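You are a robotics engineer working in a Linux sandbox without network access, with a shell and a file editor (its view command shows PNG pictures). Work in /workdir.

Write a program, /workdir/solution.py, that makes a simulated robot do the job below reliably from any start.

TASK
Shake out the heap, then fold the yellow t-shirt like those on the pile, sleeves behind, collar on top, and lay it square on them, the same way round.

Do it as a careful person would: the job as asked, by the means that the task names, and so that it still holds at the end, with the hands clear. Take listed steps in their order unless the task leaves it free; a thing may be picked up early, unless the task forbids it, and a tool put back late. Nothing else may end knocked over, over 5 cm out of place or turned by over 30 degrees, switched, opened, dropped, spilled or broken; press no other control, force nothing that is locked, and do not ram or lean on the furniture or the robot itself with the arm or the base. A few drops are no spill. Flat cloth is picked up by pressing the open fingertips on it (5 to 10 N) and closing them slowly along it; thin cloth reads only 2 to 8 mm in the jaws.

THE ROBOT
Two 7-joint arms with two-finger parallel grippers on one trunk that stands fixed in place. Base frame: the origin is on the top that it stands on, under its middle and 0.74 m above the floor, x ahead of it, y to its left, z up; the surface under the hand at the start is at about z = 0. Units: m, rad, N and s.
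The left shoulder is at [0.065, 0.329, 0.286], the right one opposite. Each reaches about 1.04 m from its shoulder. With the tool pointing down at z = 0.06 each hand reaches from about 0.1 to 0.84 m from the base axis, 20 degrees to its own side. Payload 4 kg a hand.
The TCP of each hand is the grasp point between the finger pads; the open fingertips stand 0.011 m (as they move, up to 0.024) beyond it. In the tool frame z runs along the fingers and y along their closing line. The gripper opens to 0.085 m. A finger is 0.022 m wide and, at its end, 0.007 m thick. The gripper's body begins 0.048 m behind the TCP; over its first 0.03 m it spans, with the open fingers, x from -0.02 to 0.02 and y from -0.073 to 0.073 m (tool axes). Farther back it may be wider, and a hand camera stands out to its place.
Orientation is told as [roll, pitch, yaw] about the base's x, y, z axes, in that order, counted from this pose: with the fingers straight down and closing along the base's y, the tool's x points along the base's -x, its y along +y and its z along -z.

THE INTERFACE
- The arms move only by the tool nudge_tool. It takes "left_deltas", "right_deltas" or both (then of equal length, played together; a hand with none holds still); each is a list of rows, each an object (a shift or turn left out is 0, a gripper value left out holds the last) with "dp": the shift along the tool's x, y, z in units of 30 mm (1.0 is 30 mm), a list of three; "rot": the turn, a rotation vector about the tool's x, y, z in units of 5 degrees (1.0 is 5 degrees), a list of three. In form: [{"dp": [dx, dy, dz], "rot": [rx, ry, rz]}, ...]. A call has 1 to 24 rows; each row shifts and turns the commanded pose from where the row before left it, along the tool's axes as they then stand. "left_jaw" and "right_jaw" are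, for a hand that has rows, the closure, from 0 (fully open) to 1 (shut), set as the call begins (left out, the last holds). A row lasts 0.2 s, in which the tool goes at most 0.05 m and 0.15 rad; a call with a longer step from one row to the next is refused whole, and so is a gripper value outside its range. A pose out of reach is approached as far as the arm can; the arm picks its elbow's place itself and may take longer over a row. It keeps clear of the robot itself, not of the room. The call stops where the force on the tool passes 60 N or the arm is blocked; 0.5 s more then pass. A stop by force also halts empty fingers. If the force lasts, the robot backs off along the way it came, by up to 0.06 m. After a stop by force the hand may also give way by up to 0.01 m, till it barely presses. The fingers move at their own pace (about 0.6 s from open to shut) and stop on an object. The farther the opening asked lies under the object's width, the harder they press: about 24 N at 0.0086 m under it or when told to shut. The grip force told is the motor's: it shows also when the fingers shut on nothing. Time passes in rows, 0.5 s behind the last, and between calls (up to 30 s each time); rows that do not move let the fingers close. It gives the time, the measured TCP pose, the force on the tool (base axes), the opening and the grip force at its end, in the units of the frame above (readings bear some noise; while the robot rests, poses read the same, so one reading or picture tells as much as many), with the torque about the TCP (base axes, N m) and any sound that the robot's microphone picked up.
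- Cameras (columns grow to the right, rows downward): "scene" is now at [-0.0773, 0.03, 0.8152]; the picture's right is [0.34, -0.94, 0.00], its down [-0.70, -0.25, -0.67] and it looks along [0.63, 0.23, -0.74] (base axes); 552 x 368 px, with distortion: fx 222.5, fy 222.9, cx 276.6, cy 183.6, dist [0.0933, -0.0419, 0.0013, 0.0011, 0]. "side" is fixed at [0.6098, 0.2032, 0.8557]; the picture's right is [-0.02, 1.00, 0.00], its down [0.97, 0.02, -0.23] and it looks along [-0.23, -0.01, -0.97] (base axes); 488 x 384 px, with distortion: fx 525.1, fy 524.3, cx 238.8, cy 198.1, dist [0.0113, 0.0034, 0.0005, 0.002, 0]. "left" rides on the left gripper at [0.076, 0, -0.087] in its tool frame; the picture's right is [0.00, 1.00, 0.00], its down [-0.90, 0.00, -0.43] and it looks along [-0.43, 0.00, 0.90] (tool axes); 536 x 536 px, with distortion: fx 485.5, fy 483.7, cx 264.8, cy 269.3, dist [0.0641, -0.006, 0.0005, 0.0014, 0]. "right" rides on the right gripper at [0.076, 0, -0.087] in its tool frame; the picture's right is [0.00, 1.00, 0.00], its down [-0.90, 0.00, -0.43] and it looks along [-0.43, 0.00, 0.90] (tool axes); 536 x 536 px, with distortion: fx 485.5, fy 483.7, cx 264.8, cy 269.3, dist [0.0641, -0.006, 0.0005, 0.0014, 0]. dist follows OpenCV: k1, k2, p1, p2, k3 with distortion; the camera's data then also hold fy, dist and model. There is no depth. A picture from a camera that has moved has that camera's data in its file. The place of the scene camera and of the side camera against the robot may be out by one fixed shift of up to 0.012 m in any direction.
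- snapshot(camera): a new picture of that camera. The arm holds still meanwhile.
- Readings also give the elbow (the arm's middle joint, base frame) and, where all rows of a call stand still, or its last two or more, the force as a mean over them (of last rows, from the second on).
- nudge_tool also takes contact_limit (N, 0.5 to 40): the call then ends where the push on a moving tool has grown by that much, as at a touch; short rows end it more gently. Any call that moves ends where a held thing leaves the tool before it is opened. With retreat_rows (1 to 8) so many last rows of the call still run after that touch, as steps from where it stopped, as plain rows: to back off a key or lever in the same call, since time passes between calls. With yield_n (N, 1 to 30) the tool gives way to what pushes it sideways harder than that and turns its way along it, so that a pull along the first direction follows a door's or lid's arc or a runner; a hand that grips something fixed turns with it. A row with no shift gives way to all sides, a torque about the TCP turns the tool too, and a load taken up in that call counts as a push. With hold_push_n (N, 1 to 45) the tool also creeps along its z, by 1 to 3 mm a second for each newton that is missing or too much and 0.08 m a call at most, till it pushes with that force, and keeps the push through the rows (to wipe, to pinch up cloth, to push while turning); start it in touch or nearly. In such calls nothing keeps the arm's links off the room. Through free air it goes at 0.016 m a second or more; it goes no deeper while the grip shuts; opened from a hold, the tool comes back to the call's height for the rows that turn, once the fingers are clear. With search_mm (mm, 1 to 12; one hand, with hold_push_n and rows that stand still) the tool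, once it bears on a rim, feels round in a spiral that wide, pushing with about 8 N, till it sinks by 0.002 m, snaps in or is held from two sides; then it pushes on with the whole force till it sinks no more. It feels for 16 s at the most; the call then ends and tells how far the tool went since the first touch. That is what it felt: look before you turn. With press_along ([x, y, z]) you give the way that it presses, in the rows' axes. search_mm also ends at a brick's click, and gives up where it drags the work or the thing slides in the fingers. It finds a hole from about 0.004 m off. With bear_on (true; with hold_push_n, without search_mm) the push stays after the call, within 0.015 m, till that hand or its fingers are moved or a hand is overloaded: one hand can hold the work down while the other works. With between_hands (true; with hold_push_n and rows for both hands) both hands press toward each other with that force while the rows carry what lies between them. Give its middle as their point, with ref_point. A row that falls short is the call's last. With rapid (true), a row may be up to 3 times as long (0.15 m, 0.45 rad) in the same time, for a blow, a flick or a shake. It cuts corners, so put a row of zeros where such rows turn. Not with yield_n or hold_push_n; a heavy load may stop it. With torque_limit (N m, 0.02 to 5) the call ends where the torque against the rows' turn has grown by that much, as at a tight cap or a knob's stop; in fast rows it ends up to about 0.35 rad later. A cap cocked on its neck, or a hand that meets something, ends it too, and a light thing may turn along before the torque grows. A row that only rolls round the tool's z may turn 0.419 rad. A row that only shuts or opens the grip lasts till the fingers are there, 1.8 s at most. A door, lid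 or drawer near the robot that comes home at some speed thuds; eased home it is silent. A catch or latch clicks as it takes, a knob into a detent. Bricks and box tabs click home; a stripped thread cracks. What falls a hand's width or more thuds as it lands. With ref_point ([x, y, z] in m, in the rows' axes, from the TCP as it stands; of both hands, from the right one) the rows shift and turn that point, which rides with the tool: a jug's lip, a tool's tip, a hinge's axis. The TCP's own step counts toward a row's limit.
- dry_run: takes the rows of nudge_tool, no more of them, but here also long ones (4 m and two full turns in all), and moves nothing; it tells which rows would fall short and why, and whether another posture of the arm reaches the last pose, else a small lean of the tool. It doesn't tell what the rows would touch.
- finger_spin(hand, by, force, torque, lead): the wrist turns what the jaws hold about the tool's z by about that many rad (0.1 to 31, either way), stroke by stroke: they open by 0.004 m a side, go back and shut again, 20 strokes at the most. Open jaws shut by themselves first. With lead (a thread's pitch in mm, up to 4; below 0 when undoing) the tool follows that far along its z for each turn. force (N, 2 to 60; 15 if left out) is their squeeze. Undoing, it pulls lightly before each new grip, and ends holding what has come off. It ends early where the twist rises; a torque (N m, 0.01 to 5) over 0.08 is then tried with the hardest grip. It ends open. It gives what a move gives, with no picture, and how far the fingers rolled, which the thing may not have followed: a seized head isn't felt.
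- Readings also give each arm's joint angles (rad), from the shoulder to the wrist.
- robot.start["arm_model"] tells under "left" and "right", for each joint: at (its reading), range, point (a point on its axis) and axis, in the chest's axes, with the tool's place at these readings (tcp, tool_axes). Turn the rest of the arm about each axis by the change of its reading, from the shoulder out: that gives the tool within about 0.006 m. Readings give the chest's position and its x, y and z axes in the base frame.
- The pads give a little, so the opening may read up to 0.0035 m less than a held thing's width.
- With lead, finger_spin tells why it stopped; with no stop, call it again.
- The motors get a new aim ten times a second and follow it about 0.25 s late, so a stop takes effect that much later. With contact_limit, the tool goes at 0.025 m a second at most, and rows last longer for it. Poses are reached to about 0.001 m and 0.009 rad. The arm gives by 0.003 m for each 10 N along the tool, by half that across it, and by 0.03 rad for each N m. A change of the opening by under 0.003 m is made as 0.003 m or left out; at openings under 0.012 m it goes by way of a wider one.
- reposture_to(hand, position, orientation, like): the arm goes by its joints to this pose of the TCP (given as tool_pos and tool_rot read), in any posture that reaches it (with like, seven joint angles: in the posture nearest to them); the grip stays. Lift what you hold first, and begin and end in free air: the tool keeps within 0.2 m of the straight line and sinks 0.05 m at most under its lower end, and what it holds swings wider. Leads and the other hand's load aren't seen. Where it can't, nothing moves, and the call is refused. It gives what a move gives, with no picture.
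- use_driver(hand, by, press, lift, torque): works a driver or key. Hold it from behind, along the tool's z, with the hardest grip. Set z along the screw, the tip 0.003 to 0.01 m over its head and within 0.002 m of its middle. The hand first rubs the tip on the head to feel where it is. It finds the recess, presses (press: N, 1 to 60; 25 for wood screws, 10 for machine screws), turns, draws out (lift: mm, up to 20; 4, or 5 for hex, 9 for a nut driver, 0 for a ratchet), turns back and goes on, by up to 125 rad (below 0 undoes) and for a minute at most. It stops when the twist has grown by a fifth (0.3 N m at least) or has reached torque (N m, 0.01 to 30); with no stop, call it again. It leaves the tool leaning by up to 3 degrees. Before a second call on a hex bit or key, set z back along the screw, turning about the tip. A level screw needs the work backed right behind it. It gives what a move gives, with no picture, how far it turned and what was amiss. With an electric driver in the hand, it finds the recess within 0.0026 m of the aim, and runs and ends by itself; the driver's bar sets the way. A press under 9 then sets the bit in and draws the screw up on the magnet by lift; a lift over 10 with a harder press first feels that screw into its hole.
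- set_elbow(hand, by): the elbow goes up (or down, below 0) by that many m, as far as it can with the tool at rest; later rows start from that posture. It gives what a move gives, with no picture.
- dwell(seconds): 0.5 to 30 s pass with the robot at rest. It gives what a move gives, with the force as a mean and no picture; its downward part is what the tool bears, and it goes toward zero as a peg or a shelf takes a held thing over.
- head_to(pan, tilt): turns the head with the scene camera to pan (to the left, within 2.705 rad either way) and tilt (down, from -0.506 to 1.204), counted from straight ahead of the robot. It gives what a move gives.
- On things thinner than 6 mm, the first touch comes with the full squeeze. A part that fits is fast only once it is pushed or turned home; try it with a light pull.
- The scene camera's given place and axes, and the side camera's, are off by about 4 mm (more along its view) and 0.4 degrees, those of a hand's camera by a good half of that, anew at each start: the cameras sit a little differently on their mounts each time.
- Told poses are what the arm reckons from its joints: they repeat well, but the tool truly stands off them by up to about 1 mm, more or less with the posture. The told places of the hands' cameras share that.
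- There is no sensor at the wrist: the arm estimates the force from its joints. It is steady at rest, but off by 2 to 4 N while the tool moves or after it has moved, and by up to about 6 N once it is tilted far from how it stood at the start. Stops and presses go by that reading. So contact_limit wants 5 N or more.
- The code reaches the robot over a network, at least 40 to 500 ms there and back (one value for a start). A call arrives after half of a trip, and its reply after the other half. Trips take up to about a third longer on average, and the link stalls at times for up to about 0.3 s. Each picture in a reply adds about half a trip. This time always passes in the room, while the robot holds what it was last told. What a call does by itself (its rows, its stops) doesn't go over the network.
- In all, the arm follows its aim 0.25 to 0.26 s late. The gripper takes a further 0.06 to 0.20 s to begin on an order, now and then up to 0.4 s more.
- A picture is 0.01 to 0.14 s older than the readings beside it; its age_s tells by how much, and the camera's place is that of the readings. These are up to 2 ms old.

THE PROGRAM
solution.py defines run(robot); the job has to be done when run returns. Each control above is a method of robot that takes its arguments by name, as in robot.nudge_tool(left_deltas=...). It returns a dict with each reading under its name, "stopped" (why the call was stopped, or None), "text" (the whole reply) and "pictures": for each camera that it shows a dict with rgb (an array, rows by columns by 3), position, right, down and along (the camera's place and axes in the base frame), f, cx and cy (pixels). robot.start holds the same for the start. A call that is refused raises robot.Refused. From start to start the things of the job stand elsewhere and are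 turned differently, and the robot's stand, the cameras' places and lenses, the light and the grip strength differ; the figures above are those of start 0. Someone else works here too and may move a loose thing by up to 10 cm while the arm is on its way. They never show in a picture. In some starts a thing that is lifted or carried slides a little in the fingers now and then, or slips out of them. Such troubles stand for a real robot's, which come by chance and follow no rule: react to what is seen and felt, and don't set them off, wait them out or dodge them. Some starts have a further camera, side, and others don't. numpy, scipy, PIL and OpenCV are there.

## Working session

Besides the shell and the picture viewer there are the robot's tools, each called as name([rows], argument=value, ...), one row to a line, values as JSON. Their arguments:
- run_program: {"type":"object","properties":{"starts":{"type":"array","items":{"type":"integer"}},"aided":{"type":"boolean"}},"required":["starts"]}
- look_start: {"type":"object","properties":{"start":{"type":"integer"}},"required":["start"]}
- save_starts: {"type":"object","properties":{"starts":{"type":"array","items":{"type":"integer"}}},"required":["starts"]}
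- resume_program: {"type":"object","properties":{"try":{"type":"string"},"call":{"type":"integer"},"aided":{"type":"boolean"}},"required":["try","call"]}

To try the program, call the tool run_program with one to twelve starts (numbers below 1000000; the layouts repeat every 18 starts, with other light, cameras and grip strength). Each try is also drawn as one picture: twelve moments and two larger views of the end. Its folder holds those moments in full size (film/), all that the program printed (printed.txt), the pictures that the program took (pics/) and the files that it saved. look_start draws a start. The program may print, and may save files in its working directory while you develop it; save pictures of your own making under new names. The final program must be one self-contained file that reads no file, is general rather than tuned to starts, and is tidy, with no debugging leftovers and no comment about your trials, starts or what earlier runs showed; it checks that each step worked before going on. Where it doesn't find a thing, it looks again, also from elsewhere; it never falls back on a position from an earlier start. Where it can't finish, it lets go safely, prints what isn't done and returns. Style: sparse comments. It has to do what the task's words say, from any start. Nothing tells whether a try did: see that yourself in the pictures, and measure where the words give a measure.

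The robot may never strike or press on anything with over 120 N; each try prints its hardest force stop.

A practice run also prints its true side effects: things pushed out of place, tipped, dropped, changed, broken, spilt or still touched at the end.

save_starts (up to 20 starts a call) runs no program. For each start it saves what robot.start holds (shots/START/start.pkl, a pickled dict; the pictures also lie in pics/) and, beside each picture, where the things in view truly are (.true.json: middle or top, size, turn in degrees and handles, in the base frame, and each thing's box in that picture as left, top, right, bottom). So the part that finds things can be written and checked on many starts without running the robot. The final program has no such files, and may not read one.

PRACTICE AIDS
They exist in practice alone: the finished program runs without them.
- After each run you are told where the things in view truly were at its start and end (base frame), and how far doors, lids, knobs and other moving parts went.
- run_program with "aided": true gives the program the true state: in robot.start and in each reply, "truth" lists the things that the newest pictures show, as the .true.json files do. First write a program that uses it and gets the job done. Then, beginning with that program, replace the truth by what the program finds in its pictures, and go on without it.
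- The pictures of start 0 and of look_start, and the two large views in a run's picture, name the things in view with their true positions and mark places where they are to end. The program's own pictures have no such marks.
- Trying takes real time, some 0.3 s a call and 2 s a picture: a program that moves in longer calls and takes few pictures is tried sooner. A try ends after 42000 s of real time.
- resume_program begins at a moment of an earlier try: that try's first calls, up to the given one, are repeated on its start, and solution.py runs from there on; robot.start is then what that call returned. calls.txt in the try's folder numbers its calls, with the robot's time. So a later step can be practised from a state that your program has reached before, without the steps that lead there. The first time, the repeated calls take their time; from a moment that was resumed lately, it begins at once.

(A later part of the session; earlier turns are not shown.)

View /workdir/dev/v/a.png

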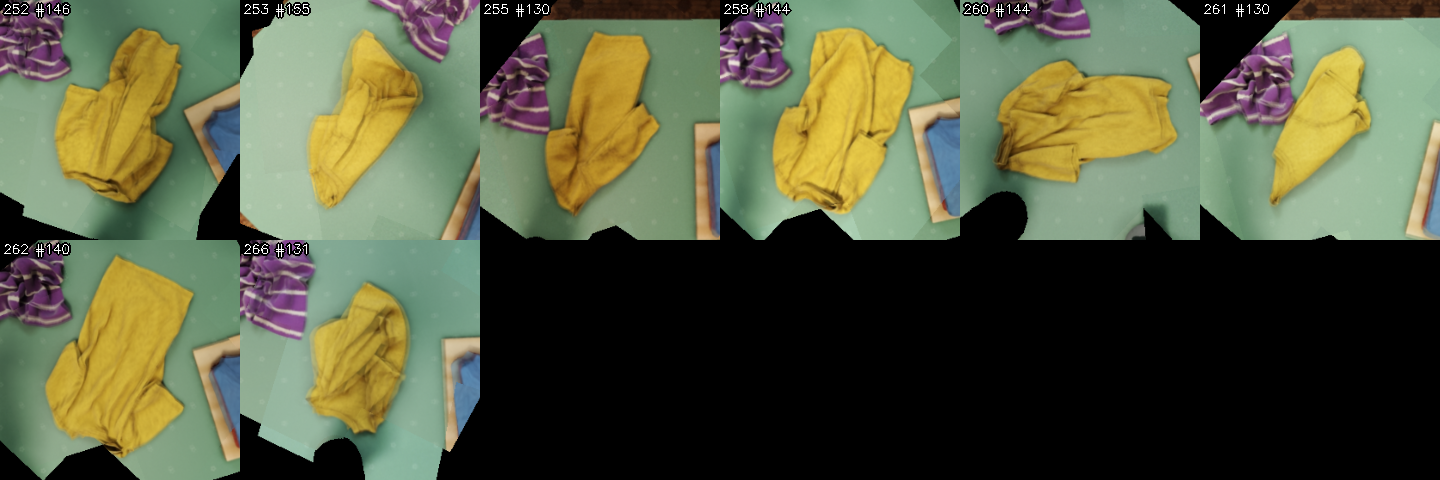

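```bash
cd /workdir/dev; wc -l src/*; cat src/1_arm.py src/2_see.py
```

```text
  386 src/1_arm.py
  222 src/2_see.py
  139 src/3_shape.py
  117 src/4_plan.py
  453 src/5_job.py
   18 src/6_run.py
   37 src/8_log.py
 1372 total
"""Shake out the yellow t-shirt, fold it, and lay it on the pile.

The heap is lifted by two far corners and laid out, lifted again by its hem and laid flat on its
front. Both sides are folded in, the collar end is folded over, and the packet is carried to the pile.
"""
import contextlib
import math

import cv2
import numpy as np
from scipy.ndimage import map_coordinates
from scipy.optimize import least_squares
from scipy.spatial.transform import Rotation

HANDS = ('left', 'right')
SIDE = {'left': 1.0, 'right': -1.0}
SHOULDER = {h: np.array([0.06, 0.33 * SIDE[h], 0.286]) for h in HANDS}
UPPER, FORE, HAND = 0.421, 0.314, 0.309
TIP = 0.0237                      # TCP to fingertips at small openings
FULL = 0.085
CAMERA = np.array([0.076, 0.0, -0.087])
DOWN = np.diag([-1.0, 1.0, -1.0])
UP = np.array([0.0, 0.0, 1.0])
norm = np.linalg.norm


class Trouble(Exception):
    """A step went wrong in a way that a fresh look may mend."""


class Missed(Trouble):
    """The cloth lies much as it did, and the step can be tried again."""


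class Slipped(Trouble):
    """A hand has lost the cloth."""


class OutOfReach(Trouble):
    """An arm can't get to its pose by this way."""


def vec(*a):
    return np.array(a, float)


def unit(v):
    return v / np.maximum(norm(v, axis=-1, keepdims=True), 1e-9)


def heading(a):
    return np.stack([np.cos(a), np.sin(a)], -1)


def bearing(v):
    return np.arctan2(v[..., 1], v[..., 0])


def perp(v):
    return np.stack([-v[..., 1], v[..., 0]], -1)


def wrap(a):
    return (a + math.pi) % (2 * math.pi) - math.pi


def swing(old, new):
    """The turn between two lines from the right hand to the left that doesn't cross the arms."""
    return wrap(bearing(new) - math.pi / 2) - wrap(bearing(old) - math.pi / 2)


def over(v):
    return np.maximum(v, 0)


# A pose is [x, y, z, yaw, lean x, lean y]; the lean is the way the fingers point, in rad off the vertical.

def tilt(lean):
    v = np.stack([lean[..., 1], -lean[..., 0], 0 * lean[..., 0]], -1)
    return Rotation.from_rotvec(v.reshape(-1, 3)).as_matrix().reshape(v.shape + (3,))


def axes(q):
    c, s = np.cos(q[..., 3]), np.sin(q[..., 3])
    o = 0 * c
    return tilt(q[..., 4:]) @ np.stack([-c, -s, o, -s, c, o, o, o, o - 1], -1).reshape(c.shape + (3, 3))


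def to_pose(h, p, R, roll=0.0):
    """The pose at p with axes R whose yaw puts the last joint nearest to roll."""
    lean = unit(R[..., :2, 2]) * np.arccos(np.clip(-R[..., 2:, 2], -1, 1))
    yaw = bearing(-(np.swapaxes(tilt(lean), -1, -2) @ R)[..., 0])
    q = np.concatenate([p, yaw[..., None], lean], -1)
    q[..., 3] += 2 * math.pi * SIDE[h] * np.round((roll_joint(h, q) - roll) / (2 * math.pi))
    return q


def shifted(q, dz=0.0, dxy=(0.0, 0.0)):
    return q + vec(dxy[0], dxy[1], dz, 0, 0, 0)


def fingertips(q):
    return q[:3] + TIP * axes(q)[:, 2]


def azimuth(h, q):
    d = q[..., :2] - HAND * np.sin(q[..., 4:]) - SHOULDER[h][:2]
    return np.arctan2(d[..., 1], np.maximum(d[..., 0], 0.02))


def roll_joint(h, q):
    return math.pi - SIDE[h] * (q[..., 3] - azimuth(h, q))


def posture(h, q, R):
    """Elbow, wrist, shoulder-to-wrist distance and wrist bend, with the elbow up."""
    wrist = q[..., :3] - HAND * R[..., 2]
    span = norm(wrist - SHOULDER[h], axis=-1, keepdims=True)
    e = (wrist - SHOULDER[h]) / span
    c = np.minimum(span, UPPER + FORE - 1e-3)
    a = np.clip((UPPER ** 2 - FORE ** 2 + c * c) / (2 * c), -UPPER, UPPER)
    elbow = SHOULDER[h] + a * e + np.sqrt(UPPER ** 2 - a * a) * unit(UP - e * e[..., 2:])
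    return elbow, wrist, span[..., 0], np.arccos(np.clip((unit(wrist - elbow) * R[..., 2]).sum(-1), -1, 1))


HAND_BALLS = np.array([[0, 0, 0, .022], [0, .035, -.05, .03], [0, -.035, -.05, .03], [.072, .03, -.105, .028],
                       [.072, -.03, -.105, .028], [0, 0, -.1, .048], [0, 0, -.16, .048], [0, 0, -.23, .05]])
RADII = np.r_[HAND_BALLS[:, 3], np.full(7, 0.055)]
POSTS = np.array([[0, 0, .04], [0, 0, .12], [-.01, 0, .2], [-.04, 0, .3], [-.06, 0, .45], [-.08, 0, .6], [-.06, 0, .78]]
                 + [[.06, y, z] for y in (-.33, .33) for z in (.04, .12, .2, .286)])


def balls(h, q, R=None):
    R = axes(q) if R is None else R
    elbow, wrist, _, _ = posture(h, q, R)
    links = [wrist + (elbow - wrist) * t for t in (0, .25, .5, .75, 1)]
    links += [elbow + (SHOULDER[h] - elbow) * t for t in (.25, .5)]
    return np.concatenate([q[..., None, :3] + HAND_BALLS[:, :3] @ np.swapaxes(R, -1, -2), np.stack(links, -2)], -2)


def gaps(a, b):
    """Distances between two sets of points, along their last two axes."""
    square = (a * a).sum(-1)[..., :, None] + (b * b).sum(-1)[..., None, :] - 2 * a @ np.swapaxes(b, -1, -2)
    return np.sqrt(over(square))


def clearance(left, right):
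    return (gaps(balls('left', left), balls('right', right)) - RADII[:, None] - RADII).min((-1, -2))


def strain(h, q):
    """Zero for an easy pose; it grows near the arm's limits, an upright upper arm and the robot's posts."""
    R = axes(q)
    elbow, wrist, span, bend = posture(h, q, R)
    radius = norm(wrist[..., :2] - SHOULDER[h][:2], axis=-1)
    ahead = ((elbow - SHOULDER[h])[..., :2] * unit((wrist - SHOULDER[h])[..., :2])).sum(-1)
    room = (gaps(balls(h, q, R), POSTS) - RADII[:, None] - 0.05).min((-1, -2))
    return ((over(span - 0.70) / 0.02) ** 2 + (over(0.26 - span) / 0.01) ** 2 + (over(bend - 1.65) / 0.2) ** 2
            + (over(np.abs(roll_joint(h, q)) - 2.4) / 0.4) ** 2 + (over(0.04 - room) / 0.015) ** 2
            + (over(0.24 - radius) / 0.12) ** 2 + (over(0.08 - ahead) / 0.12) ** 2)


def poses_at(point, yaws, leans, gap=0.0):
    """Poses with the fingertips over the point and their lowest corner at its height."""
    q = np.zeros((len(leans), 6))
    q[:, :3], q[:, 3], q[:, 4:] = point, yaws, leans
    R = axes(q)
    q[:, :3] -= TIP * R[:, :, 2]
    q[:, 2] += 0.011 * np.abs(R[:, 2, 0]) + (gap / 2 + 0.007) * np.abs(R[:, 2, 1])
    return q


LEANS = np.array([(a, b) for a in np.arange(-8, 9) * 0.12 for b in np.arange(-8, 9) * 0.12 if a * a + b * b < 1])


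def carry_options(h, point, yaw, lean=(0.0, 0.0), before=None):
    q = poses_at(point, yaw, LEANS + lean)
    cost = strain(h, q) + 3 * (LEANS ** 2).sum(1) + 20 * over(norm(q[:, 4:], axis=1) - (1.2 if point[2] > 0.12 else 0.9))
    if before is not None:
        cost += ((q[:, 4:] - before[4:]) ** 2).sum(1)
    return q, cost


def slide(yaw, inward, gap):
    """How far a hand slides inward before it shuts, so that its inner finger doesn't drag the shirt outward."""
    closing = perp(heading(yaw))
    share = (closing * inward).sum(-1, keepdims=True)
    return closing * share * np.abs(share) * gap / 2


def lean_cost(lean):
    return 5 * lean ** 2 + 20 * lean ** 4


def pinch_guess(h, points, inward):
    """A quick guess at the cost of many pinches, from the sideways lean that the arm's reach asks for."""
    lean = np.arange(-6, 7) * 0.1
    wrists = points[:, None] + (HAND + TIP) * np.sin(lean)[:, None] * perp(inward)[:, None]
    span = norm(wrists - SHOULDER[h][:2], axis=-1)
    cost = lean_cost(lean) + (over(span - 0.72) / 0.035) ** 2 + (over(0.25 - span) / 0.02) ** 2
    return cost.min(1) + (over(0.17 - points[:, 0]) / 0.05) ** 2


def pinch_options(h, xy, inward, slack, later=(), scoop=0.0, gap=0.0):
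    """Pinches that close on xy along the inward way, give or take slack, with the outer finger a little lower.

    later lists the places that the hand will go to, each with the turn it will have made by then.
    """
    base = bearing(inward) - math.pi / 2
    base += round((SIDE[h] * math.pi - base) / math.pi) * math.pi
    half, off, lean, dip = [a.ravel() for a in np.meshgrid([-1, 0, 1], np.linspace(-slack, slack, 7), np.arange(-7, 8) * 0.09,
                                                           np.unique([scoop, scoop / 2]))]
    yaws = base + half * math.pi + off
    leans = lean[:, None] * heading(yaws) + dip[:, None] * heading(bearing(inward) + off)
    q = poses_at(vec(*xy, 0), yaws, leans, gap)
    q[:, :2] -= slide(yaws, inward, gap)
    roll = roll_joint(h, q)
    cost = (strain(h, q) + lean_cost(lean) + 2 * off ** 2 + 8 * (scoop - dip) + 0.01 * roll ** 2
            + (over(np.abs(roll + 2 * SIDE[h] * off) - 2.4) / 0.4) ** 2)
    for place, turn in later:
        moved = q * vec(0, 0, 0, 1, 0, 0) + vec(*place, 0, turn, 0, 0)
        cost += (over(np.abs(roll_joint(h, moved)) - 2.4) / 0.4) ** 2
    return q, cost


def look_options(h, target, height, aside):
    """Poses whose camera looks down at the target, preferably from the hand's own side."""
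    dx, dy, rise, turn = [a.ravel() for a in np.meshgrid(np.arange(-5, 4) * 0.07, np.arange(-7, 8) * 0.05,
                                                         [0.0, -0.08], [-0.6, 0.0, 0.6])]
    offset = np.stack([dx, dy, height + rise], 1)
    along = -unit(offset)
    outward = np.c_[heading(bearing(target - SHOULDER[h][:2]) + turn), 0 * turn]
    upward = unit(outward - (outward * along).sum(1, keepdims=True) * along)
    x, z = unit(0.903 * upward - 0.43 * along), unit(0.903 * along + 0.43 * upward)
    R = np.stack([x, np.cross(z, x), z], -1)
    q = to_pose(h, vec(*target, 0) + offset - R @ CAMERA, R)
    return q, strain(h, q) + 20 * (dx ** 2 + (dy - aside * SIDE[h]) ** 2) - 8 * rise + 0.3 * turn ** 2


def choose(options, room=0.03, keep=40, lift=0.0, before=None):
    """The cheapest pose of each hand, and the cost; the arms keep clear there, when lifted and on the way from before."""
    def passed(h, q):
        return [q] + ([shifted(q, lift)] if lift else []) + ([(q + before[h]) / 2] if before else [])

    order = {h: np.argsort(cost)[:keep] for h, (_, cost) in options.items()}
    best = {h: options[h][0][order[h][0]] for h in options}
    if len(options) < 2 or clearance(*(np.array(passed(h, best[h])) for h in HANDS)).min() > room:
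        return best, sum(cost.min() for _, cost in options.values())
    (ql, cl), (qr, cr) = [(options[h][0][order[h]], options[h][1][order[h]]) for h in HANDS]
    apart = np.inf
    for left, right in zip(passed('left', ql), passed('right', qr)):
        a, b = balls('left', left), balls('right', right)
        between = gaps(a.reshape(-1, 3), b.reshape(-1, 3)).reshape(len(a), -1, len(b), len(RADII))
        apart = np.minimum(apart, (between - RADII[:, None, None] - RADII).min((1, 3)))
    total = cl[:, None] + cr + (over(room - apart) / 0.012) ** 2
    i, j = np.unravel_index(total.argmin(), total.shape)
    if apart[i, j] < room / 2 and keep < 160:
        return choose(options, room, 160, lift, before)
    return {'left': ql[i], 'right': qr[j]}, total[i, j]


def parked(h):
    return vec(0.38, 0.5 * SIDE[h], 0.3, SIDE[h] * (math.pi + 0.4), 0, 0)


class Arms:
    """Both arms, moved through lists of stages; a stage maps each moving hand to a pose."""

    def __init__(self, robot):
        self.robot, self.last, self.aim = robot, {}, {}
        self.settle(robot.start)

    def pose(self, h):
        R = Rotation.from_euler('xyz', self.last[h + '_tool_rot']).as_matrix() @ DOWN
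        return to_pose(h, vec(*self.last[h + '_tool_pos']), R, self.last[h + '_joint angles'][6])

    def settle(self, readings):
        """Takes the aims afresh from readings made at rest."""
        self.last = {**self.last, **readings}
        self.aim = {h: self.pose(h) for h in HANDS}

    def opening(self, h):
        return self.last[h + '_grip_width']

    def rows(self, stages, step, turn):
        now, rows = {h: self.aim[h] for h in stages[0]}, []
        for stage, size in zip(stages, np.broadcast_to(step, len(stages))):
            change = {h: stage[h] - now[h] for h in now}
            n = max(1, *(math.ceil(max(norm(d[:3]) / size, norm(d[3:]) / turn) - 1e-6) for d in change.values()))
            rows += [{h: now[h] + change[h] * (i + 1) / n for h in now} for i in range(n)]
            now = stage
        return rows

    def call(self, rows, jaws=None, **options):
        """One nudge; tells whether it ran to its end."""
        for h in rows[0]:
            q = np.array([self.aim[h]] + [row[h] for row in rows])
            R = axes(q)
            back = np.swapaxes(R[:-1], 1, 2)
            shifts = (back @ np.diff(q[:, :3], axis=0)[..., None])[..., 0] / 0.03
            turns = Rotation.from_matrix(back @ R[1:]).as_rotvec() / math.radians(5)
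            options[h + '_deltas'] = [{'dp': s.tolist(), 'rot': t.tolist()} for s, t in zip(shifts, turns)]
            if jaws and h in jaws:
                options[h + '_jaw'] = 1 - jaws[h] / FULL
        self.last = self.robot.nudge_tool(**options)
        whole = not self.last['stopped'] and 'out of reach' not in self.last['text']
        for h in rows[0]:
            self.aim[h] = rows[-1][h].copy() if whole else self.pose(h)
            if whole and 'hold_push_n' in options:
                self.aim[h][:3] = self.pose(h)[:3] + 0.0003 * options['hold_push_n'] * axes(self.aim[h])[:, 2]
        return whole

    def move(self, stages, step=0.045, jaws=None, rapid=False, holding=False):
        """Plays the stages, passing by rows that are out of reach."""
        turn, options = (0.35, {'rapid': True}) if rapid else (0.135, {})
        rows, misses = self.rows(stages, step, turn), 0
        while rows:
            part = rows[:math.ceil(len(rows) / math.ceil(len(rows) / 24))]
            if self.call(part, jaws, **options):
                rows = rows[len(part):]
                continue
            stopped = self.last['stopped'] or ''
            if stopped and 'left the tool' not in stopped:
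                raise Trouble(stopped)
            if stopped and holding:
                raise Slipped('the shirt slipped out of a hand')
            misses += 1
            at = int(np.argmin([sum(norm((row[h] - self.aim[h]) * vec(1, 1, 1, .2, .2, .2)) for h in row) for row in part]))
            rest = rows[at + misses:]
            if not rest and max(norm(rows[-1][h][:3] - self.aim[h][:3]) for h in rows[-1]) < 0.015:
                return
            if misses > 4:
                raise OutOfReach('a pose is out of reach')
            rest = rest or rows[-1:]
            rows = self.rows(rest[:1], max(np.atleast_1d(step)), turn) + rest[1:]

    def travel(self, goal, jaws=None):
        """Takes the empty hands to the goal by a way on which the arms keep clear of each other."""
        now, goal = dict(self.aim), {**self.aim, **goal}
        high = {h: shifted(now[h], over(min(goal[h][2], 0.3) - now[h][2])) for h in HANDS}
        above = {h: shifted(goal[h], over(min(now[h][2], 0.3) - goal[h][2])) for h in HANDS}
        ways = [[goal], [high, above, goal]]
        for a, b in (HANDS, HANDS[::-1]):
            ways += [[{a: goal[a], b: now[b]}, goal], [{a: now[a], b: parked(b)}, {a: goal[a], b: parked(b)}, goal]]
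        ways.append([{h: parked(h) for h in HANDS}, goal])
        least = min(0.04, clearance(now['left'], now['right']), clearance(goal['left'], goal['right']))

        def cost(way):
            rows = self.rows(way, 0.03, 0.15)
            q = {h: np.array([row[h] for row in rows]) for h in HANDS}
            tight = over(least - 0.003 - clearance(q['left'], q['right']).min())
            return len(rows) * 0.02 + (tight / 0.005) ** 2 + sum(strain(h, q[h]).max() for h in HANDS)

        try:
            self.move(min(ways, key=cost), 0.09, jaws, rapid=True)
        except OutOfReach:
            for h in HANDS:
                self.reposture(h, parked(h))
            self.move([goal], 0.09, jaws, rapid=True)

    def reposture(self, h, q):
        """Goes to the pose by the joints, in the plain elbow-up posture that the reach model assumes."""
        R = axes(q)
        elbow, wrist, _, bend = posture(h, q, R)
        upper = unit(elbow - SHOULDER[h])
        like = [-SIDE[h] * azimuth(h, q), math.acos(upper[2]), 0, math.acos(upper @ unit(wrist - elbow)), 0, bend, roll_joint(h, q)]
        try:
            self.last = self.robot.reposture_to(hand=h, position=q[:3].tolist(), like=[float(a) for a in like],
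                                                orientation=Rotation.from_matrix(R @ DOWN).as_euler('xyz').tolist())
        except self.robot.Refused:
            return
        self.aim[h] = self.pose(h)

    def wound_up(self, limit):
        return [h for h in HANDS if abs(self.last[h + '_joint angles'][2]) > limit]

    def unwind(self, limit):
        for h in self.wound_up(limit):
            self.reposture(h, self.aim[h])

    def raise_elbows(self):
        """Lifts an elbow that has swung in toward the other arm or the trunk."""
        for h in HANDS:
            elbow, wrist, _, _ = posture(h, self.aim[h], axes(self.aim[h]))
            if SIDE[h] * (elbow - self.last[h + '_elbow'])[:2] @ perp(unit((wrist - SHOULDER[h])[:2])) > 0.045:
                self.last = self.robot.set_elbow(hand=h, by=0.3)


# Pictures are resampled onto a level plane, as maps whose rows run along x and whose columns run along y.

CELL = 0.002
CORNER = vec(-0.1, -0.7)
GRID = CORNER + CELL * np.stack(np.meshgrid(np.arange(560), np.arange(760), indexing='ij'), -1)


def project(picture, points):
    d = points - np.asarray(picture['position'])
    depth = d @ np.asarray(picture['along'])
    x, y = (d @ np.asarray(picture[k]) / np.maximum(depth, 1e-3) for k in ('right', 'down'))
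    k1, k2, p1, p2, k3 = picture.get('dist', [0] * 5)
    r2 = np.minimum(x * x + y * y, 3.0)
    scale = 1 + r2 * (k1 + r2 * (k2 + r2 * k3))
    u = picture['f'] * (x * scale + 2 * p1 * x * y + p2 * (r2 + 2 * x * x)) + picture['cx']
    v = picture.get('fy', picture['f']) * (y * scale + p1 * (r2 + 2 * y * y) + 2 * p2 * x * y) + picture['cy']
    return np.where((r2 < 2.6)[..., None], np.stack([u, v], -1), -100.0), depth


def disc(radius):
    n = 2 * int(round(radius / CELL)) + 1
    return cv2.getStructuringElement(cv2.MORPH_ELLIPSE, (n, n))


def grown(mask, radius):
    return cv2.distanceTransform((~mask).astype(np.uint8), cv2.DIST_L2, 5) * CELL <= radius


def opened(mask, radius):
    return cv2.morphologyEx(mask.astype(np.uint8), cv2.MORPH_OPEN, disc(radius)) > 0


def closed(mask, radius):
    return cv2.morphologyEx(mask.astype(np.uint8), cv2.MORPH_CLOSE, disc(radius)) > 0


def blob(mask):
    """The largest patch of the mask, with its holes filled."""
    contours, _ = cv2.findContours(mask.astype(np.uint8), cv2.RETR_EXTERNAL, cv2.CHAIN_APPROX_NONE)
    out = np.zeros(mask.shape, np.uint8)
    if contours:
        cv2.drawContours(out, [max(contours, key=cv2.contourArea)], 0, 1, -1)
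    return out > 0


def outline(mask):
    contours, _ = cv2.findContours(mask.astype(np.uint8), cv2.RETR_EXTERNAL, cv2.CHAIN_APPROX_NONE)
    return CORNER + CELL * max(contours, key=cv2.contourArea)[:, 0, ::-1]


def polygon(points):
    out = np.zeros(GRID.shape[:2], np.uint8)
    cv2.fillPoly(out, [np.int32(np.round((points - CORNER) / CELL))[:, ::-1].copy()], 1)
    return out > 0


def hull(mask):
    return polygon(cv2.convexHull(outline(mask).astype(np.float32))[:, 0])


def sample(chart, points):
    i, j = np.moveaxis(np.int32(np.round((points - CORNER) / CELL)), -1, 0)
    return chart[np.clip(i, 0, chart.shape[0] - 1), np.clip(j, 0, chart.shape[1] - 1)]


def area(mask):
    return mask.sum() * CELL ** 2


class View:
    """One picture, without the parts that the robot hides."""

    def __init__(self, camera, picture, readings):
        self.camera, self.picture, self.maps = camera, picture, {}
        rows, columns = picture['rgb'].shape[:2]
        self.clear = np.zeros((rows, columns), np.uint8)
        self.clear[2:-2, 2:-2] = 1
        if camera in HANDS:
            v, u = np.mgrid[:rows, :columns]
            between = 0.32 if readings.get(camera + '_grip_width', FULL) > 0.08 else -1
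            self.clear[(v - picture['cy'] > 0.12 * picture['f']) & (np.abs(u - picture['cx']) > between * picture['f'])] = 0
        for h in HANDS:
            tcp, elbow = vec(*readings[h + '_tool_pos']), vec(*readings[h + '_elbow'])
            R = Rotation.from_euler('xyz', readings[h + '_tool_rot']).as_matrix() @ DOWN
            wrist = tcp - HAND * R[:, 2]
            parts = [(SHOULDER[h] * vec(1, 1, 0), SHOULDER[h], 0.06), (SHOULDER[h], elbow, 0.07), (elbow, wrist, 0.06)]
            if h != camera:
                parts += [(wrist, tcp, 0.075), (tcp + R @ CAMERA, tcp + R @ CAMERA - 0.04 * R[:, 2], 0.06)]
            for a, b, radius in parts:
                for pixel, depth in zip(*project(picture, np.linspace(a, b, 16))):
                    if depth > 0.1 and pixel[0] != -100:
                        cv2.circle(self.clear, tuple(int(c) for c in pixel), int(picture['f'] * radius / depth), 0, -1)

    def on(self, z):
        """Hue, saturation and value on the plane at height z, and where they are seen."""
        if z not in self.maps:
            pixels = project(self.picture, np.dstack([GRID, np.full(GRID.shape[:2], z)]))[0].astype(np.float32)
            rgb = cv2.GaussianBlur(np.ascontiguousarray(self.picture['rgb']), (0, 0), 0.7)
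            rgb = cv2.remap(rgb, pixels, None, cv2.INTER_LINEAR).astype(np.float32) / 255
            seen = cv2.remap(self.clear, pixels, None, cv2.INTER_NEAREST) > 0
            self.maps = {z: (*cv2.split(cv2.cvtColor(rgb, cv2.COLOR_RGB2HSV)), seen)}
        return self.maps[z]


def green(hue, sat, val):
    return (hue > 72) & (hue < 178) & (sat > 0.06) & (val > 0.08)


def blue(hue, sat, val):
    return (hue > 190) & (hue < 232) & (sat > 0.25) & (val > 0.1)


def red(hue, sat, val):
    return ((hue < 17) | (hue > 345)) & (sat > 0.5) & (val > 0.35)


def yellow(hue, sat, val):
    """Cloth is told from wood and floor by comparison with the picture's strongest yellow."""
    sure = (hue > 34) & (hue < 60) & (sat > 0.56) & (val > 0.3)
    usual, full = (np.median(hue[sure]), np.percentile(sat[sure], 65)) if sure.sum() > 500 else (45, 0.78)
    return (hue > usual - 12) & (hue < usual + 16) & (sat > 0.76 * full) & (val > 0.1)


def vote(views, colour, z):
    """The share of the views that see the colour at each place, and where any sees; hand cameras come first."""
    count, total = np.zeros((2,) + GRID.shape[:2], np.float32)
    for view in views:
        *hsv, seen = view.on(z)
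        weight = seen * (1.0 if view.camera in HANDS else 0.01)
        count += weight * colour(*hsv)
        total += weight
    return count / np.maximum(total, 1e-6), total > 0


def find_table(views):
    """Where the table's top is."""
    bare = opened(vote(views, green, 0.0)[0] > 0.4, 0.008)
    if area(bare) < 0.1:
        raise Trouble('the table is not in sight')
    return hull(closed(bare, 0.02))


class Cloth:
    """The yellow shirt's shape as seen from above."""

    def __init__(self, views, within, z=0.003):
        share, seen = vote(views, yellow, z)
        mask = opened(cv2.GaussianBlur(share * within, (0, 0), 1.0) > 0.55, 0.002)
        if area(blob(mask)) < 0.012:
            raise Trouble('the yellow t-shirt is not in sight')
        motif = opened(vote(views, red, z)[0] > 0.4, 0.004) & hull(blob(mask))
        self.mask = blob(closed(mask | grown(motif, 0.008), 0.004) if motif.any() else mask)
        self.area = area(self.mask)
        self.motif = area(motif & self.mask)
        self.outline = outline(self.mask)
        self.middle = GRID[self.mask].mean(0)
        self.whole = area(grown(self.mask, 0.006) & ~seen) < 0.0004

    def covers(self, points):
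        return sample(self.mask, points)

    def edge(self, start, way, length):
        """The last point of the cloth on a ray, or None."""
        points = start + np.arange(0, length, 0.001)[:, None] * way
        inside = np.flatnonzero(self.covers(points))
        return points[inside[-1]] if len(inside) else None

    def tip(self, near, way, radius):
        """The point of the outline about a place that lies farthest along a way."""
        points = self.outline[norm(self.outline - near, axis=1) < radius]
        return points[np.argmax(points @ way)] if len(points) else near


def box(points, way):
    """Middle, length along the way and width of the points' bounding box."""
    along, across = points @ way, points @ perp(way)
    middle = (along.max() + along.min()) / 2 * way + (across.max() + across.min()) / 2 * perp(way)
    return middle, np.ptp(along), np.ptp(across)


def long_axis(points):
    angles = np.arange(0, math.pi, 0.005)
    a, b = np.ptp(points @ heading(angles).T, axis=0), np.ptp(points @ perp(heading(angles)).T, axis=0)
    return heading(angles[np.argmin(np.where(a >= b, a * b, np.inf))])


class Pile:
    """The top shirt of the pile: its height, middle, size and the way that its collar points."""

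    def __init__(self, views, top=None):
        if top is None:
            heights = np.arange(0.02, 0.091, 0.01)
            blur = [self.blur(views, z) for z in heights]
            i = int(np.clip(np.argmin(blur), 1, len(heights) - 2))
            bend = blur[i - 1] + blur[i + 1] - 2 * blur[i]
            top = heights[i] + 0.005 * np.clip((blur[i - 1] - blur[i + 1]) / max(bend, 1e-9), -1, 1) + 0.008
        self.top = top
        self.mask = blob(opened(vote(views, blue, top - 0.008)[0] > 0.4, 0.004))
        if not 0.02 < area(self.mask) < 0.08:
            raise Trouble('the pile is not in sight')
        points = outline(self.mask)
        way = long_axis(points)
        self.middle, self.length, self.width = box(points, way)
        ends = [self.notch(points, way * s) for s in (1, -1)]
        self.way = way if ends[0] > ends[1] else -way

    @staticmethod
    def blur(views, z):
        share = vote(views, blue, z)[0]
        return area((share > 0.2) & (share < 0.8) & grown(blob(share > 0.8), 0.03))

    def notch(self, points, way):
        """How far an end falls short of a straight edge; a collar has a dip and sloping shoulders."""
        along, across = (points - self.middle) @ way, (points - self.middle) @ perp(way)
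        end = (along > 0.25 * self.length) & (np.abs(across) < 0.4 * self.width)
        return self.length / 2 - along[end].mean()

    def corners(self, margin):
        a, b = self.way * (self.length / 2 + margin), perp(self.way) * (self.width / 2 + margin)
        return self.middle + np.array([a + b, a - b, -a - b, -a + b])
```

```bash
cd /workdir/dev; cat src/3_shape.py src/4_plan.py
```

```text
# The shirt's own frame: s runs from the hem to the collar, t across it.

LENGTH, HALF, SLEEVE = 0.436, 0.158, 0.21
FOLD = 0.094                      # half the packet's width
TOP_EDGE = ([0, 0.03, 0.054, 0.064, 0.137, SLEEVE], LENGTH - vec(0.015, 0.011, 0, 0.01, 0.042, 0.07))


def top_edge(t):
    return np.interp(np.abs(t), *TOP_EDGE)


class Frame:
    """Where the shirt lies: the middle of its hem, and the way from the collar to the hem."""

    def __init__(self, hem, way):
        self.hem, self.way, self.across = hem, way, perp(way)

    def at(self, s, t=0.0):
        return self.hem - np.multiply.outer(s, self.way) + np.multiply.outer(t, self.across)

    def local(self, points):
        return (self.hem - points) @ self.way, (points - self.hem) @ self.across

    def other_end(self):
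        return Frame(self.at(LENGTH), -self.way)

    def fitted(self, cloth, folded=()):
        """The frame moved so that the shirt's edges fit the cloth."""
        inner = cv2.distanceTransform(cloth.mask.astype(np.uint8), cv2.DIST_L2, 5)
        outer = cv2.distanceTransform((~cloth.mask).astype(np.uint8), cv2.DIST_L2, 5)
        distance = (outer - inner) * CELL
        edges = []
        for side in (1, -1):
            wide = FOLD - 0.015 if side in folded else 0.135
            t, s = np.arange(0.005, wide, 0.01), np.arange(0.03, 0.22, 0.01)
            edges += [np.c_[0 * t, side * t], np.c_[top_edge(t), side * t]]
            if side not in folded:
                edges.append(np.c_[s, side * (HALF + 0.03 * s)])
            elif len(folded) == 2:
                edges.append(np.c_[1.8 * s, side * FOLD + 0 * s])
        edges = np.concatenate(edges)

        def moved(x):
            way = heading(bearing(self.way) + x[2] / 0.2)
            return Frame(self.at(LENGTH / 2) + x[:2] + way * LENGTH / 2, way)

        def misfit(x):
            return map_coordinates(distance, ((moved(x).at(*edges.T) - CORNER) / CELL).T, order=1, mode='nearest')

        x = np.zeros(3)
        for scale in (0.015, 0.004):
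            x = least_squares(lambda y: misfit(y - 1), x + 1, loss='soft_l1', f_scale=scale, diff_step=1e-3).x - 1
        return moved(x)

    def side(self, cloth, side, s):
        """How far the cloth reaches to one side at each s."""
        points = [cloth.edge(self.at(a), side * self.across, 0.3) for a in np.atleast_1d(s)]
        return np.array([0.0 if p is None else side * self.local(p)[1] for p in points])

    def ends(self, cloth, t, start=-0.08):
        """The least and the greatest s of the cloth at each t."""
        s = np.arange(start, 0.55, 0.001)
        inside = [s[cloth.covers(self.at(s, a + 0 * s))] for a in np.atleast_1d(t)]
        return np.array([(a.min(), a.max()) if len(a) else (0.0, 0.0) for a in inside]).T


def corners(cloth):
    points = cv2.approxPolyDP(cloth.outline.astype(np.float32), 0.005, True)[:, 0].astype(float)
    ring = heading(np.arange(24) * math.pi / 12) * 0.025
    return points[cloth.covers(points[:, None] + ring).mean(1) < 0.45]


def find_hem(cloth, expected=None):
    """The nearly straight edge between two square corners that is most like the hem, and how like it is."""
    best, found, points = 0.0, None, corners(cloth)
    t, s = np.linspace(-1, 1, 21), np.linspace(0.02, 0.15, 8)
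    for i, a in enumerate(points):
        for b in points[:i]:
            half = norm(a - b) / 2
            if not 0.85 < half / HALF < 1.08:
                continue
            way = perp(unit(a - b))
            frame = Frame((a + b) / 2, way * np.sign(way @ (a - cloth.middle)))
            edge = max((cloth.covers(frame.at(0.016 - bow * (1 - t * t), t * (half - 0.02)))
                        & ~cloth.covers(frame.at(-0.014 - bow * (1 - t * t), t * half))).mean() - 3 * abs(bow)
                       for bow in (-0.012, 0, 0.012, 0.024))
            sides = [(cloth.covers(frame.at(s, k * (half - 0.015 - 0.1 * s)))
                      & ~cloth.covers(frame.at(s, k * (half + 0.015 + 0.15 * s)))).mean() for k in (1, -1)]
            score = edge * (0.5 + 0.25 * sum(sides)) - 0.5 * abs(half / HALF - 1)
            if expected is not None and expected.way @ frame.way > 0.9 and norm(expected.hem - frame.hem) < 0.1:
                score += 0.15
            if score > best:
                best, found = score, frame
    return found, best


def lies_flat(cloth, frame):
    """Whether the body lies spread out with both sleeves beside it."""
    t, s = np.linspace(-0.12, 0.12, 13), np.arange(0.03, 0.21, 0.02)
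    low, high = frame.ends(cloth, t)
    sides = np.array([frame.side(cloth, k, s) for k in (1, -1)])
    sleeves = [frame.side(cloth, k, np.arange(0.27, 0.38, 0.02)).max() for k in (1, -1)]
    return (np.abs(low).max() < 0.02 and np.abs(high - top_edge(t)).max() < 0.022
            and np.abs(sides - HALF - 0.03 * s).max() < 0.022 and min(sleeves) > 0.178)


def lies_folded(cloth, frame, folded):
    """Whether the shirt has its full length and straight folds on the folded sides; the hem's half may be narrower."""
    t, s = vec(-0.04, 0, 0.04), np.arange(0.04, 0.39, 0.02)
    low, high = frame.ends(cloth, t)
    wider = np.array([frame.side(cloth, k, s) for k in folded]) - FOLD
    return (np.abs(low).max() < 0.03 and np.abs(high - top_edge(t)).max() < 0.03
            and wider.max() < 0.027 and (wider > np.where(s < 0.2, -0.042, -0.03)).all())


class Packet:
    """The folded shirt: its middle, size and the way that its collar points, which is near the given one."""

    def __init__(self, cloth, way):
        ways = heading(bearing(way) + np.arange(-0.3, 0.3, 0.005))
        spans = [np.subtract(*np.percentile(cloth.outline @ w.T, [93, 7], axis=0)) for w in (ways, perp(ways))]
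        self.way = ways[np.argmin(spans[0] + 2 * spans[1])]
        self.middle, self.length, self.width = box(cloth.outline, self.way)
        self.fill = cloth.area / (self.length * self.width)
        self.frame = Frame(self.middle, self.way)
        self.face_up = cloth.motif > 0.0015

    def like(self, pile, slack):
        """Whether it is square, front up and of the pile's size, give or take slack."""
        return (self.face_up and self.fill > 0.8
                and max(abs(self.width - pile.width), abs(self.length - pile.length)) < slack)

    def beyond(self, pile):
        """How far each corner lies outside the pile's edges, along it and across it."""
        signs = np.array([(1, 1), (1, -1), (-1, -1), (-1, 1)])
        points = self.middle + (signs * (self.length, self.width) / 2) @ [self.way, perp(self.way)]
        return (points - pile.middle) @ np.array([pile.way, perp(pile.way)]).T * signs - vec(pile.length, pile.width) / 2


GRIP = 0.069                      # from the middle to each hand at the collar end
SIDE_SLACK = (0.45, 0.3)          # how far a side pinch may be turned, at the hem and at the sleeve
ONE_HANDED = 5.0                  # the cost of folding a side with one hand


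class Lay:
    """A way to lay the shirt: half its outline, the s of the hands, their span, its hanging length and the next pinches."""

    def __init__(self, half, held, span, hang, pinches):
        self.outline = np.array(half + [(s, -t) for s, t in half[::-1]])
        self.held, self.span, self.hang, self.pinches = held, span, hang, pinches


AT_HEM = [((0, 0.14), (0, -0.14))]
AT_COLLAR = [((0.43, GRIP), (0.43, -GRIP))]
FLAT = [(-0.005, 0.16), (0.22, 0.168), (0.27, 0.195), (0.365, 0.21), (0.44, 0.06)]
FROM_CUFFS = Lay([(-0.02, 0.17), (0.2, 0.175), (0.26, 0.18), (0.32, 0.2)], 0.31, 0.40, 0.31, AT_HEM)
FROM_COLLAR = Lay(FLAT, 0.42, 0.125, 0.42, AT_HEM + AT_COLLAR)
FROM_HEM = Lay(FLAT, 0.015, 0.285, 0.425, [((0.02, 0.15), (0.35, 0.2)), ((0.02, -0.15), (0.35, -0.2)),
                                           *AT_COLLAR, ((-0.005, GRIP), (-0.005, -GRIP))])


class Room:
    """The table's top and where other things stand on it."""

    def __init__(self, views):
        self.top = find_table(views)
        self.things = np.zeros_like(self.top)

    def update(self, views, cloth):
        bare, seen = vote(views, green, 0.0)
        shown = seen & (vote(views, yellow, 0.003)[0] < 0.2) & ~grown(cloth.mask, 0.004)
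        self.things = np.where(shown, opened(self.top & shown & (bare < 0.3), 0.008), self.things)

    def weigh(self, h, options):
        """Adds to each pose's cost how near the hand comes to the table and the things on it."""
        q, cost = options
        hand = q[:, None, :3] + HAND_BALLS[1:, :3] @ np.swapaxes(axes(q), 1, 2)
        level = 0.06 * sample(self.things, hand[..., None, :2] + heading(np.arange(6)) * 0.015).any(-1)
        return q, cost + (over(level + HAND_BALLS[1:, 3] - 0.008 - hand[..., 2]).max(1) / 0.006) ** 2

    def pinch_cost(self, points, inward, slacks):
        """How hard it is to pinch at each hand's point; arms that would cross count as hard."""
        options = {h: self.weigh(h, pinch_options(h, p, inward, slack)) for (h, p), slack in zip(points.items(), slacks)}
        paths = [np.linspace(SHOULDER[h][:2], points[h], 30) for h in HANDS]
        return choose(options, 0.02, 25, 0.1)[1] + 4 * (gaps(*paths).min() < 0.03)

    def share(self, points, inward):
        """The cost of taking a side at hem and sleeve, and which hand takes which."""
        shares = [(self.pinch_cost(dict(zip(hands, points)), inward, SIDE_SLACK), hands) for hands in (HANDS, HANDS[::-1])]
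        if min(shares)[0] > ONE_HANDED:
            shares += [(ONE_HANDED + sum(self.weigh(h, pinch_options(h, p, inward, 0.2))[1].min() for p in points), (h, h))
                       for h in HANDS]
        return min(shares)

    def cost(self, frame, lay):
        """How hard the arms would find the pinches on a shirt that lies there."""
        total = 0.0
        for a, b in lay.pinches:
            points = [frame.at(*a), frame.at(*b)]
            if a[0] == b[0]:
                total += 1.5 * self.pinch_cost(dict(zip(HANDS, points)), frame.way, (0.3, 0.3))
            else:
                total += self.share(points, frame.across)[0]
        return total

    def crowding(self, lay, ways):
        """For each way and each place of the hem on a 1 cm grid, how much of the shirt would lie badly."""
        cost = (4.0 * self.things + 2.5 * ~self.top + 3 * (GRID[..., 0] < 0.02)).astype(np.float32)
        for post in (*SHOULDER.values(), vec(0.02, 0, 0), vec(0.06, 0, 0)):
            cost[norm(GRID - post[:2], axis=-1) < 0.055] = 4
        cost, charts = cv2.blur(cost, (5, 5))[::5, ::5], []
        for way in ways:
            frame = Frame(vec(0.55, 0.55), way)
            kernel = np.zeros((111, 111), np.float32)
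            for width, weight in ((SLEEVE, 0.3), (0.125, 1)):
                corners = frame.at(lay.outline[:, 0], np.clip(lay.outline[:, 1], -width, width))
                cv2.fillPoly(kernel, [np.int32(np.round(corners / 0.01))[:, ::-1].copy()], weight)
            for point in frame.at(*np.reshape(lay.pinches, (-1, 2)).T):
                near = norm(np.moveaxis(np.indices(kernel.shape), 0, -1) * 0.01 - point, axis=-1)
                kernel += 8 * over(1 - near / 0.045)
            charts.append(cv2.filter2D(cost, -1, kernel, borderType=cv2.BORDER_REPLICATE) / 20)
        return np.array(charts)

    def place(self, lay, like=None, mirrored=False):
        """The best frame to lay the shirt in, with the left hand at t > 0 unless mirrored."""
        half = lay.span / 2 * (-1 if mirrored else 1)
        ways, hems = heading(np.radians(np.arange(0, 360, 10))), GRID[::5, ::5]
        crowd = self.crowding(lay, ways)
        if like:
            crowd += [15 * norm(Frame(hems, w).at(0.2) - like.at(0.2), axis=-1) ** 2 + 1 - w @ like.way for w in ways]
        k, i, j = np.nonzero(crowd < crowd.min() + 25)
        frames, crowd = Frame(hems[i, j], ways[k]), crowd[k, i, j]
        guess = crowd.copy()
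        for a, b in lay.pinches + [((lay.held, half), (lay.held, -half))]:
            inward = frames.way if a[0] == b[0] else frames.across
            (la, lb), (ra, rb) = [[pinch_guess(h, frames.at(*point), inward) for point in (a, b)] for h in HANDS]
            if a[0] == b[0]:
                guess += la + rb + 8 * over(-0.1 - frames.way[:, 0] * np.sign(a[1]))
            else:
                guess += np.min([la + rb, lb + ra, ONE_HANDED + la + lb, ONE_HANDED + ra + rb], 0)
        best, found = np.inf, None
        for _ in range(24):
            n = guess.argmin()
            if guess[n] > best - 0.5:
                break
            frame = Frame(frames.hem[n], frames.way[n])
            drawn = frame.way * np.sign(LENGTH / 2 - lay.held)
            ends = {h: carry_options(h, vec(*frame.at(lay.held, SIDE[h] * half) + 0.04 * drawn, 0.03),
                                     SIDE[h] * math.pi, -0.5 * drawn) for h in HANDS}
            cost = max(guess[n], crowd[n] + self.cost(frame, lay) + choose({h: self.weigh(h, ends[h]) for h in HANDS})[1])
            if cost < best:
                best, found = cost, frame
            guess[(k == k[n]) & (norm(frames.hem - frame.hem, axis=1) < 0.016)] = np.inf
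        return found
```

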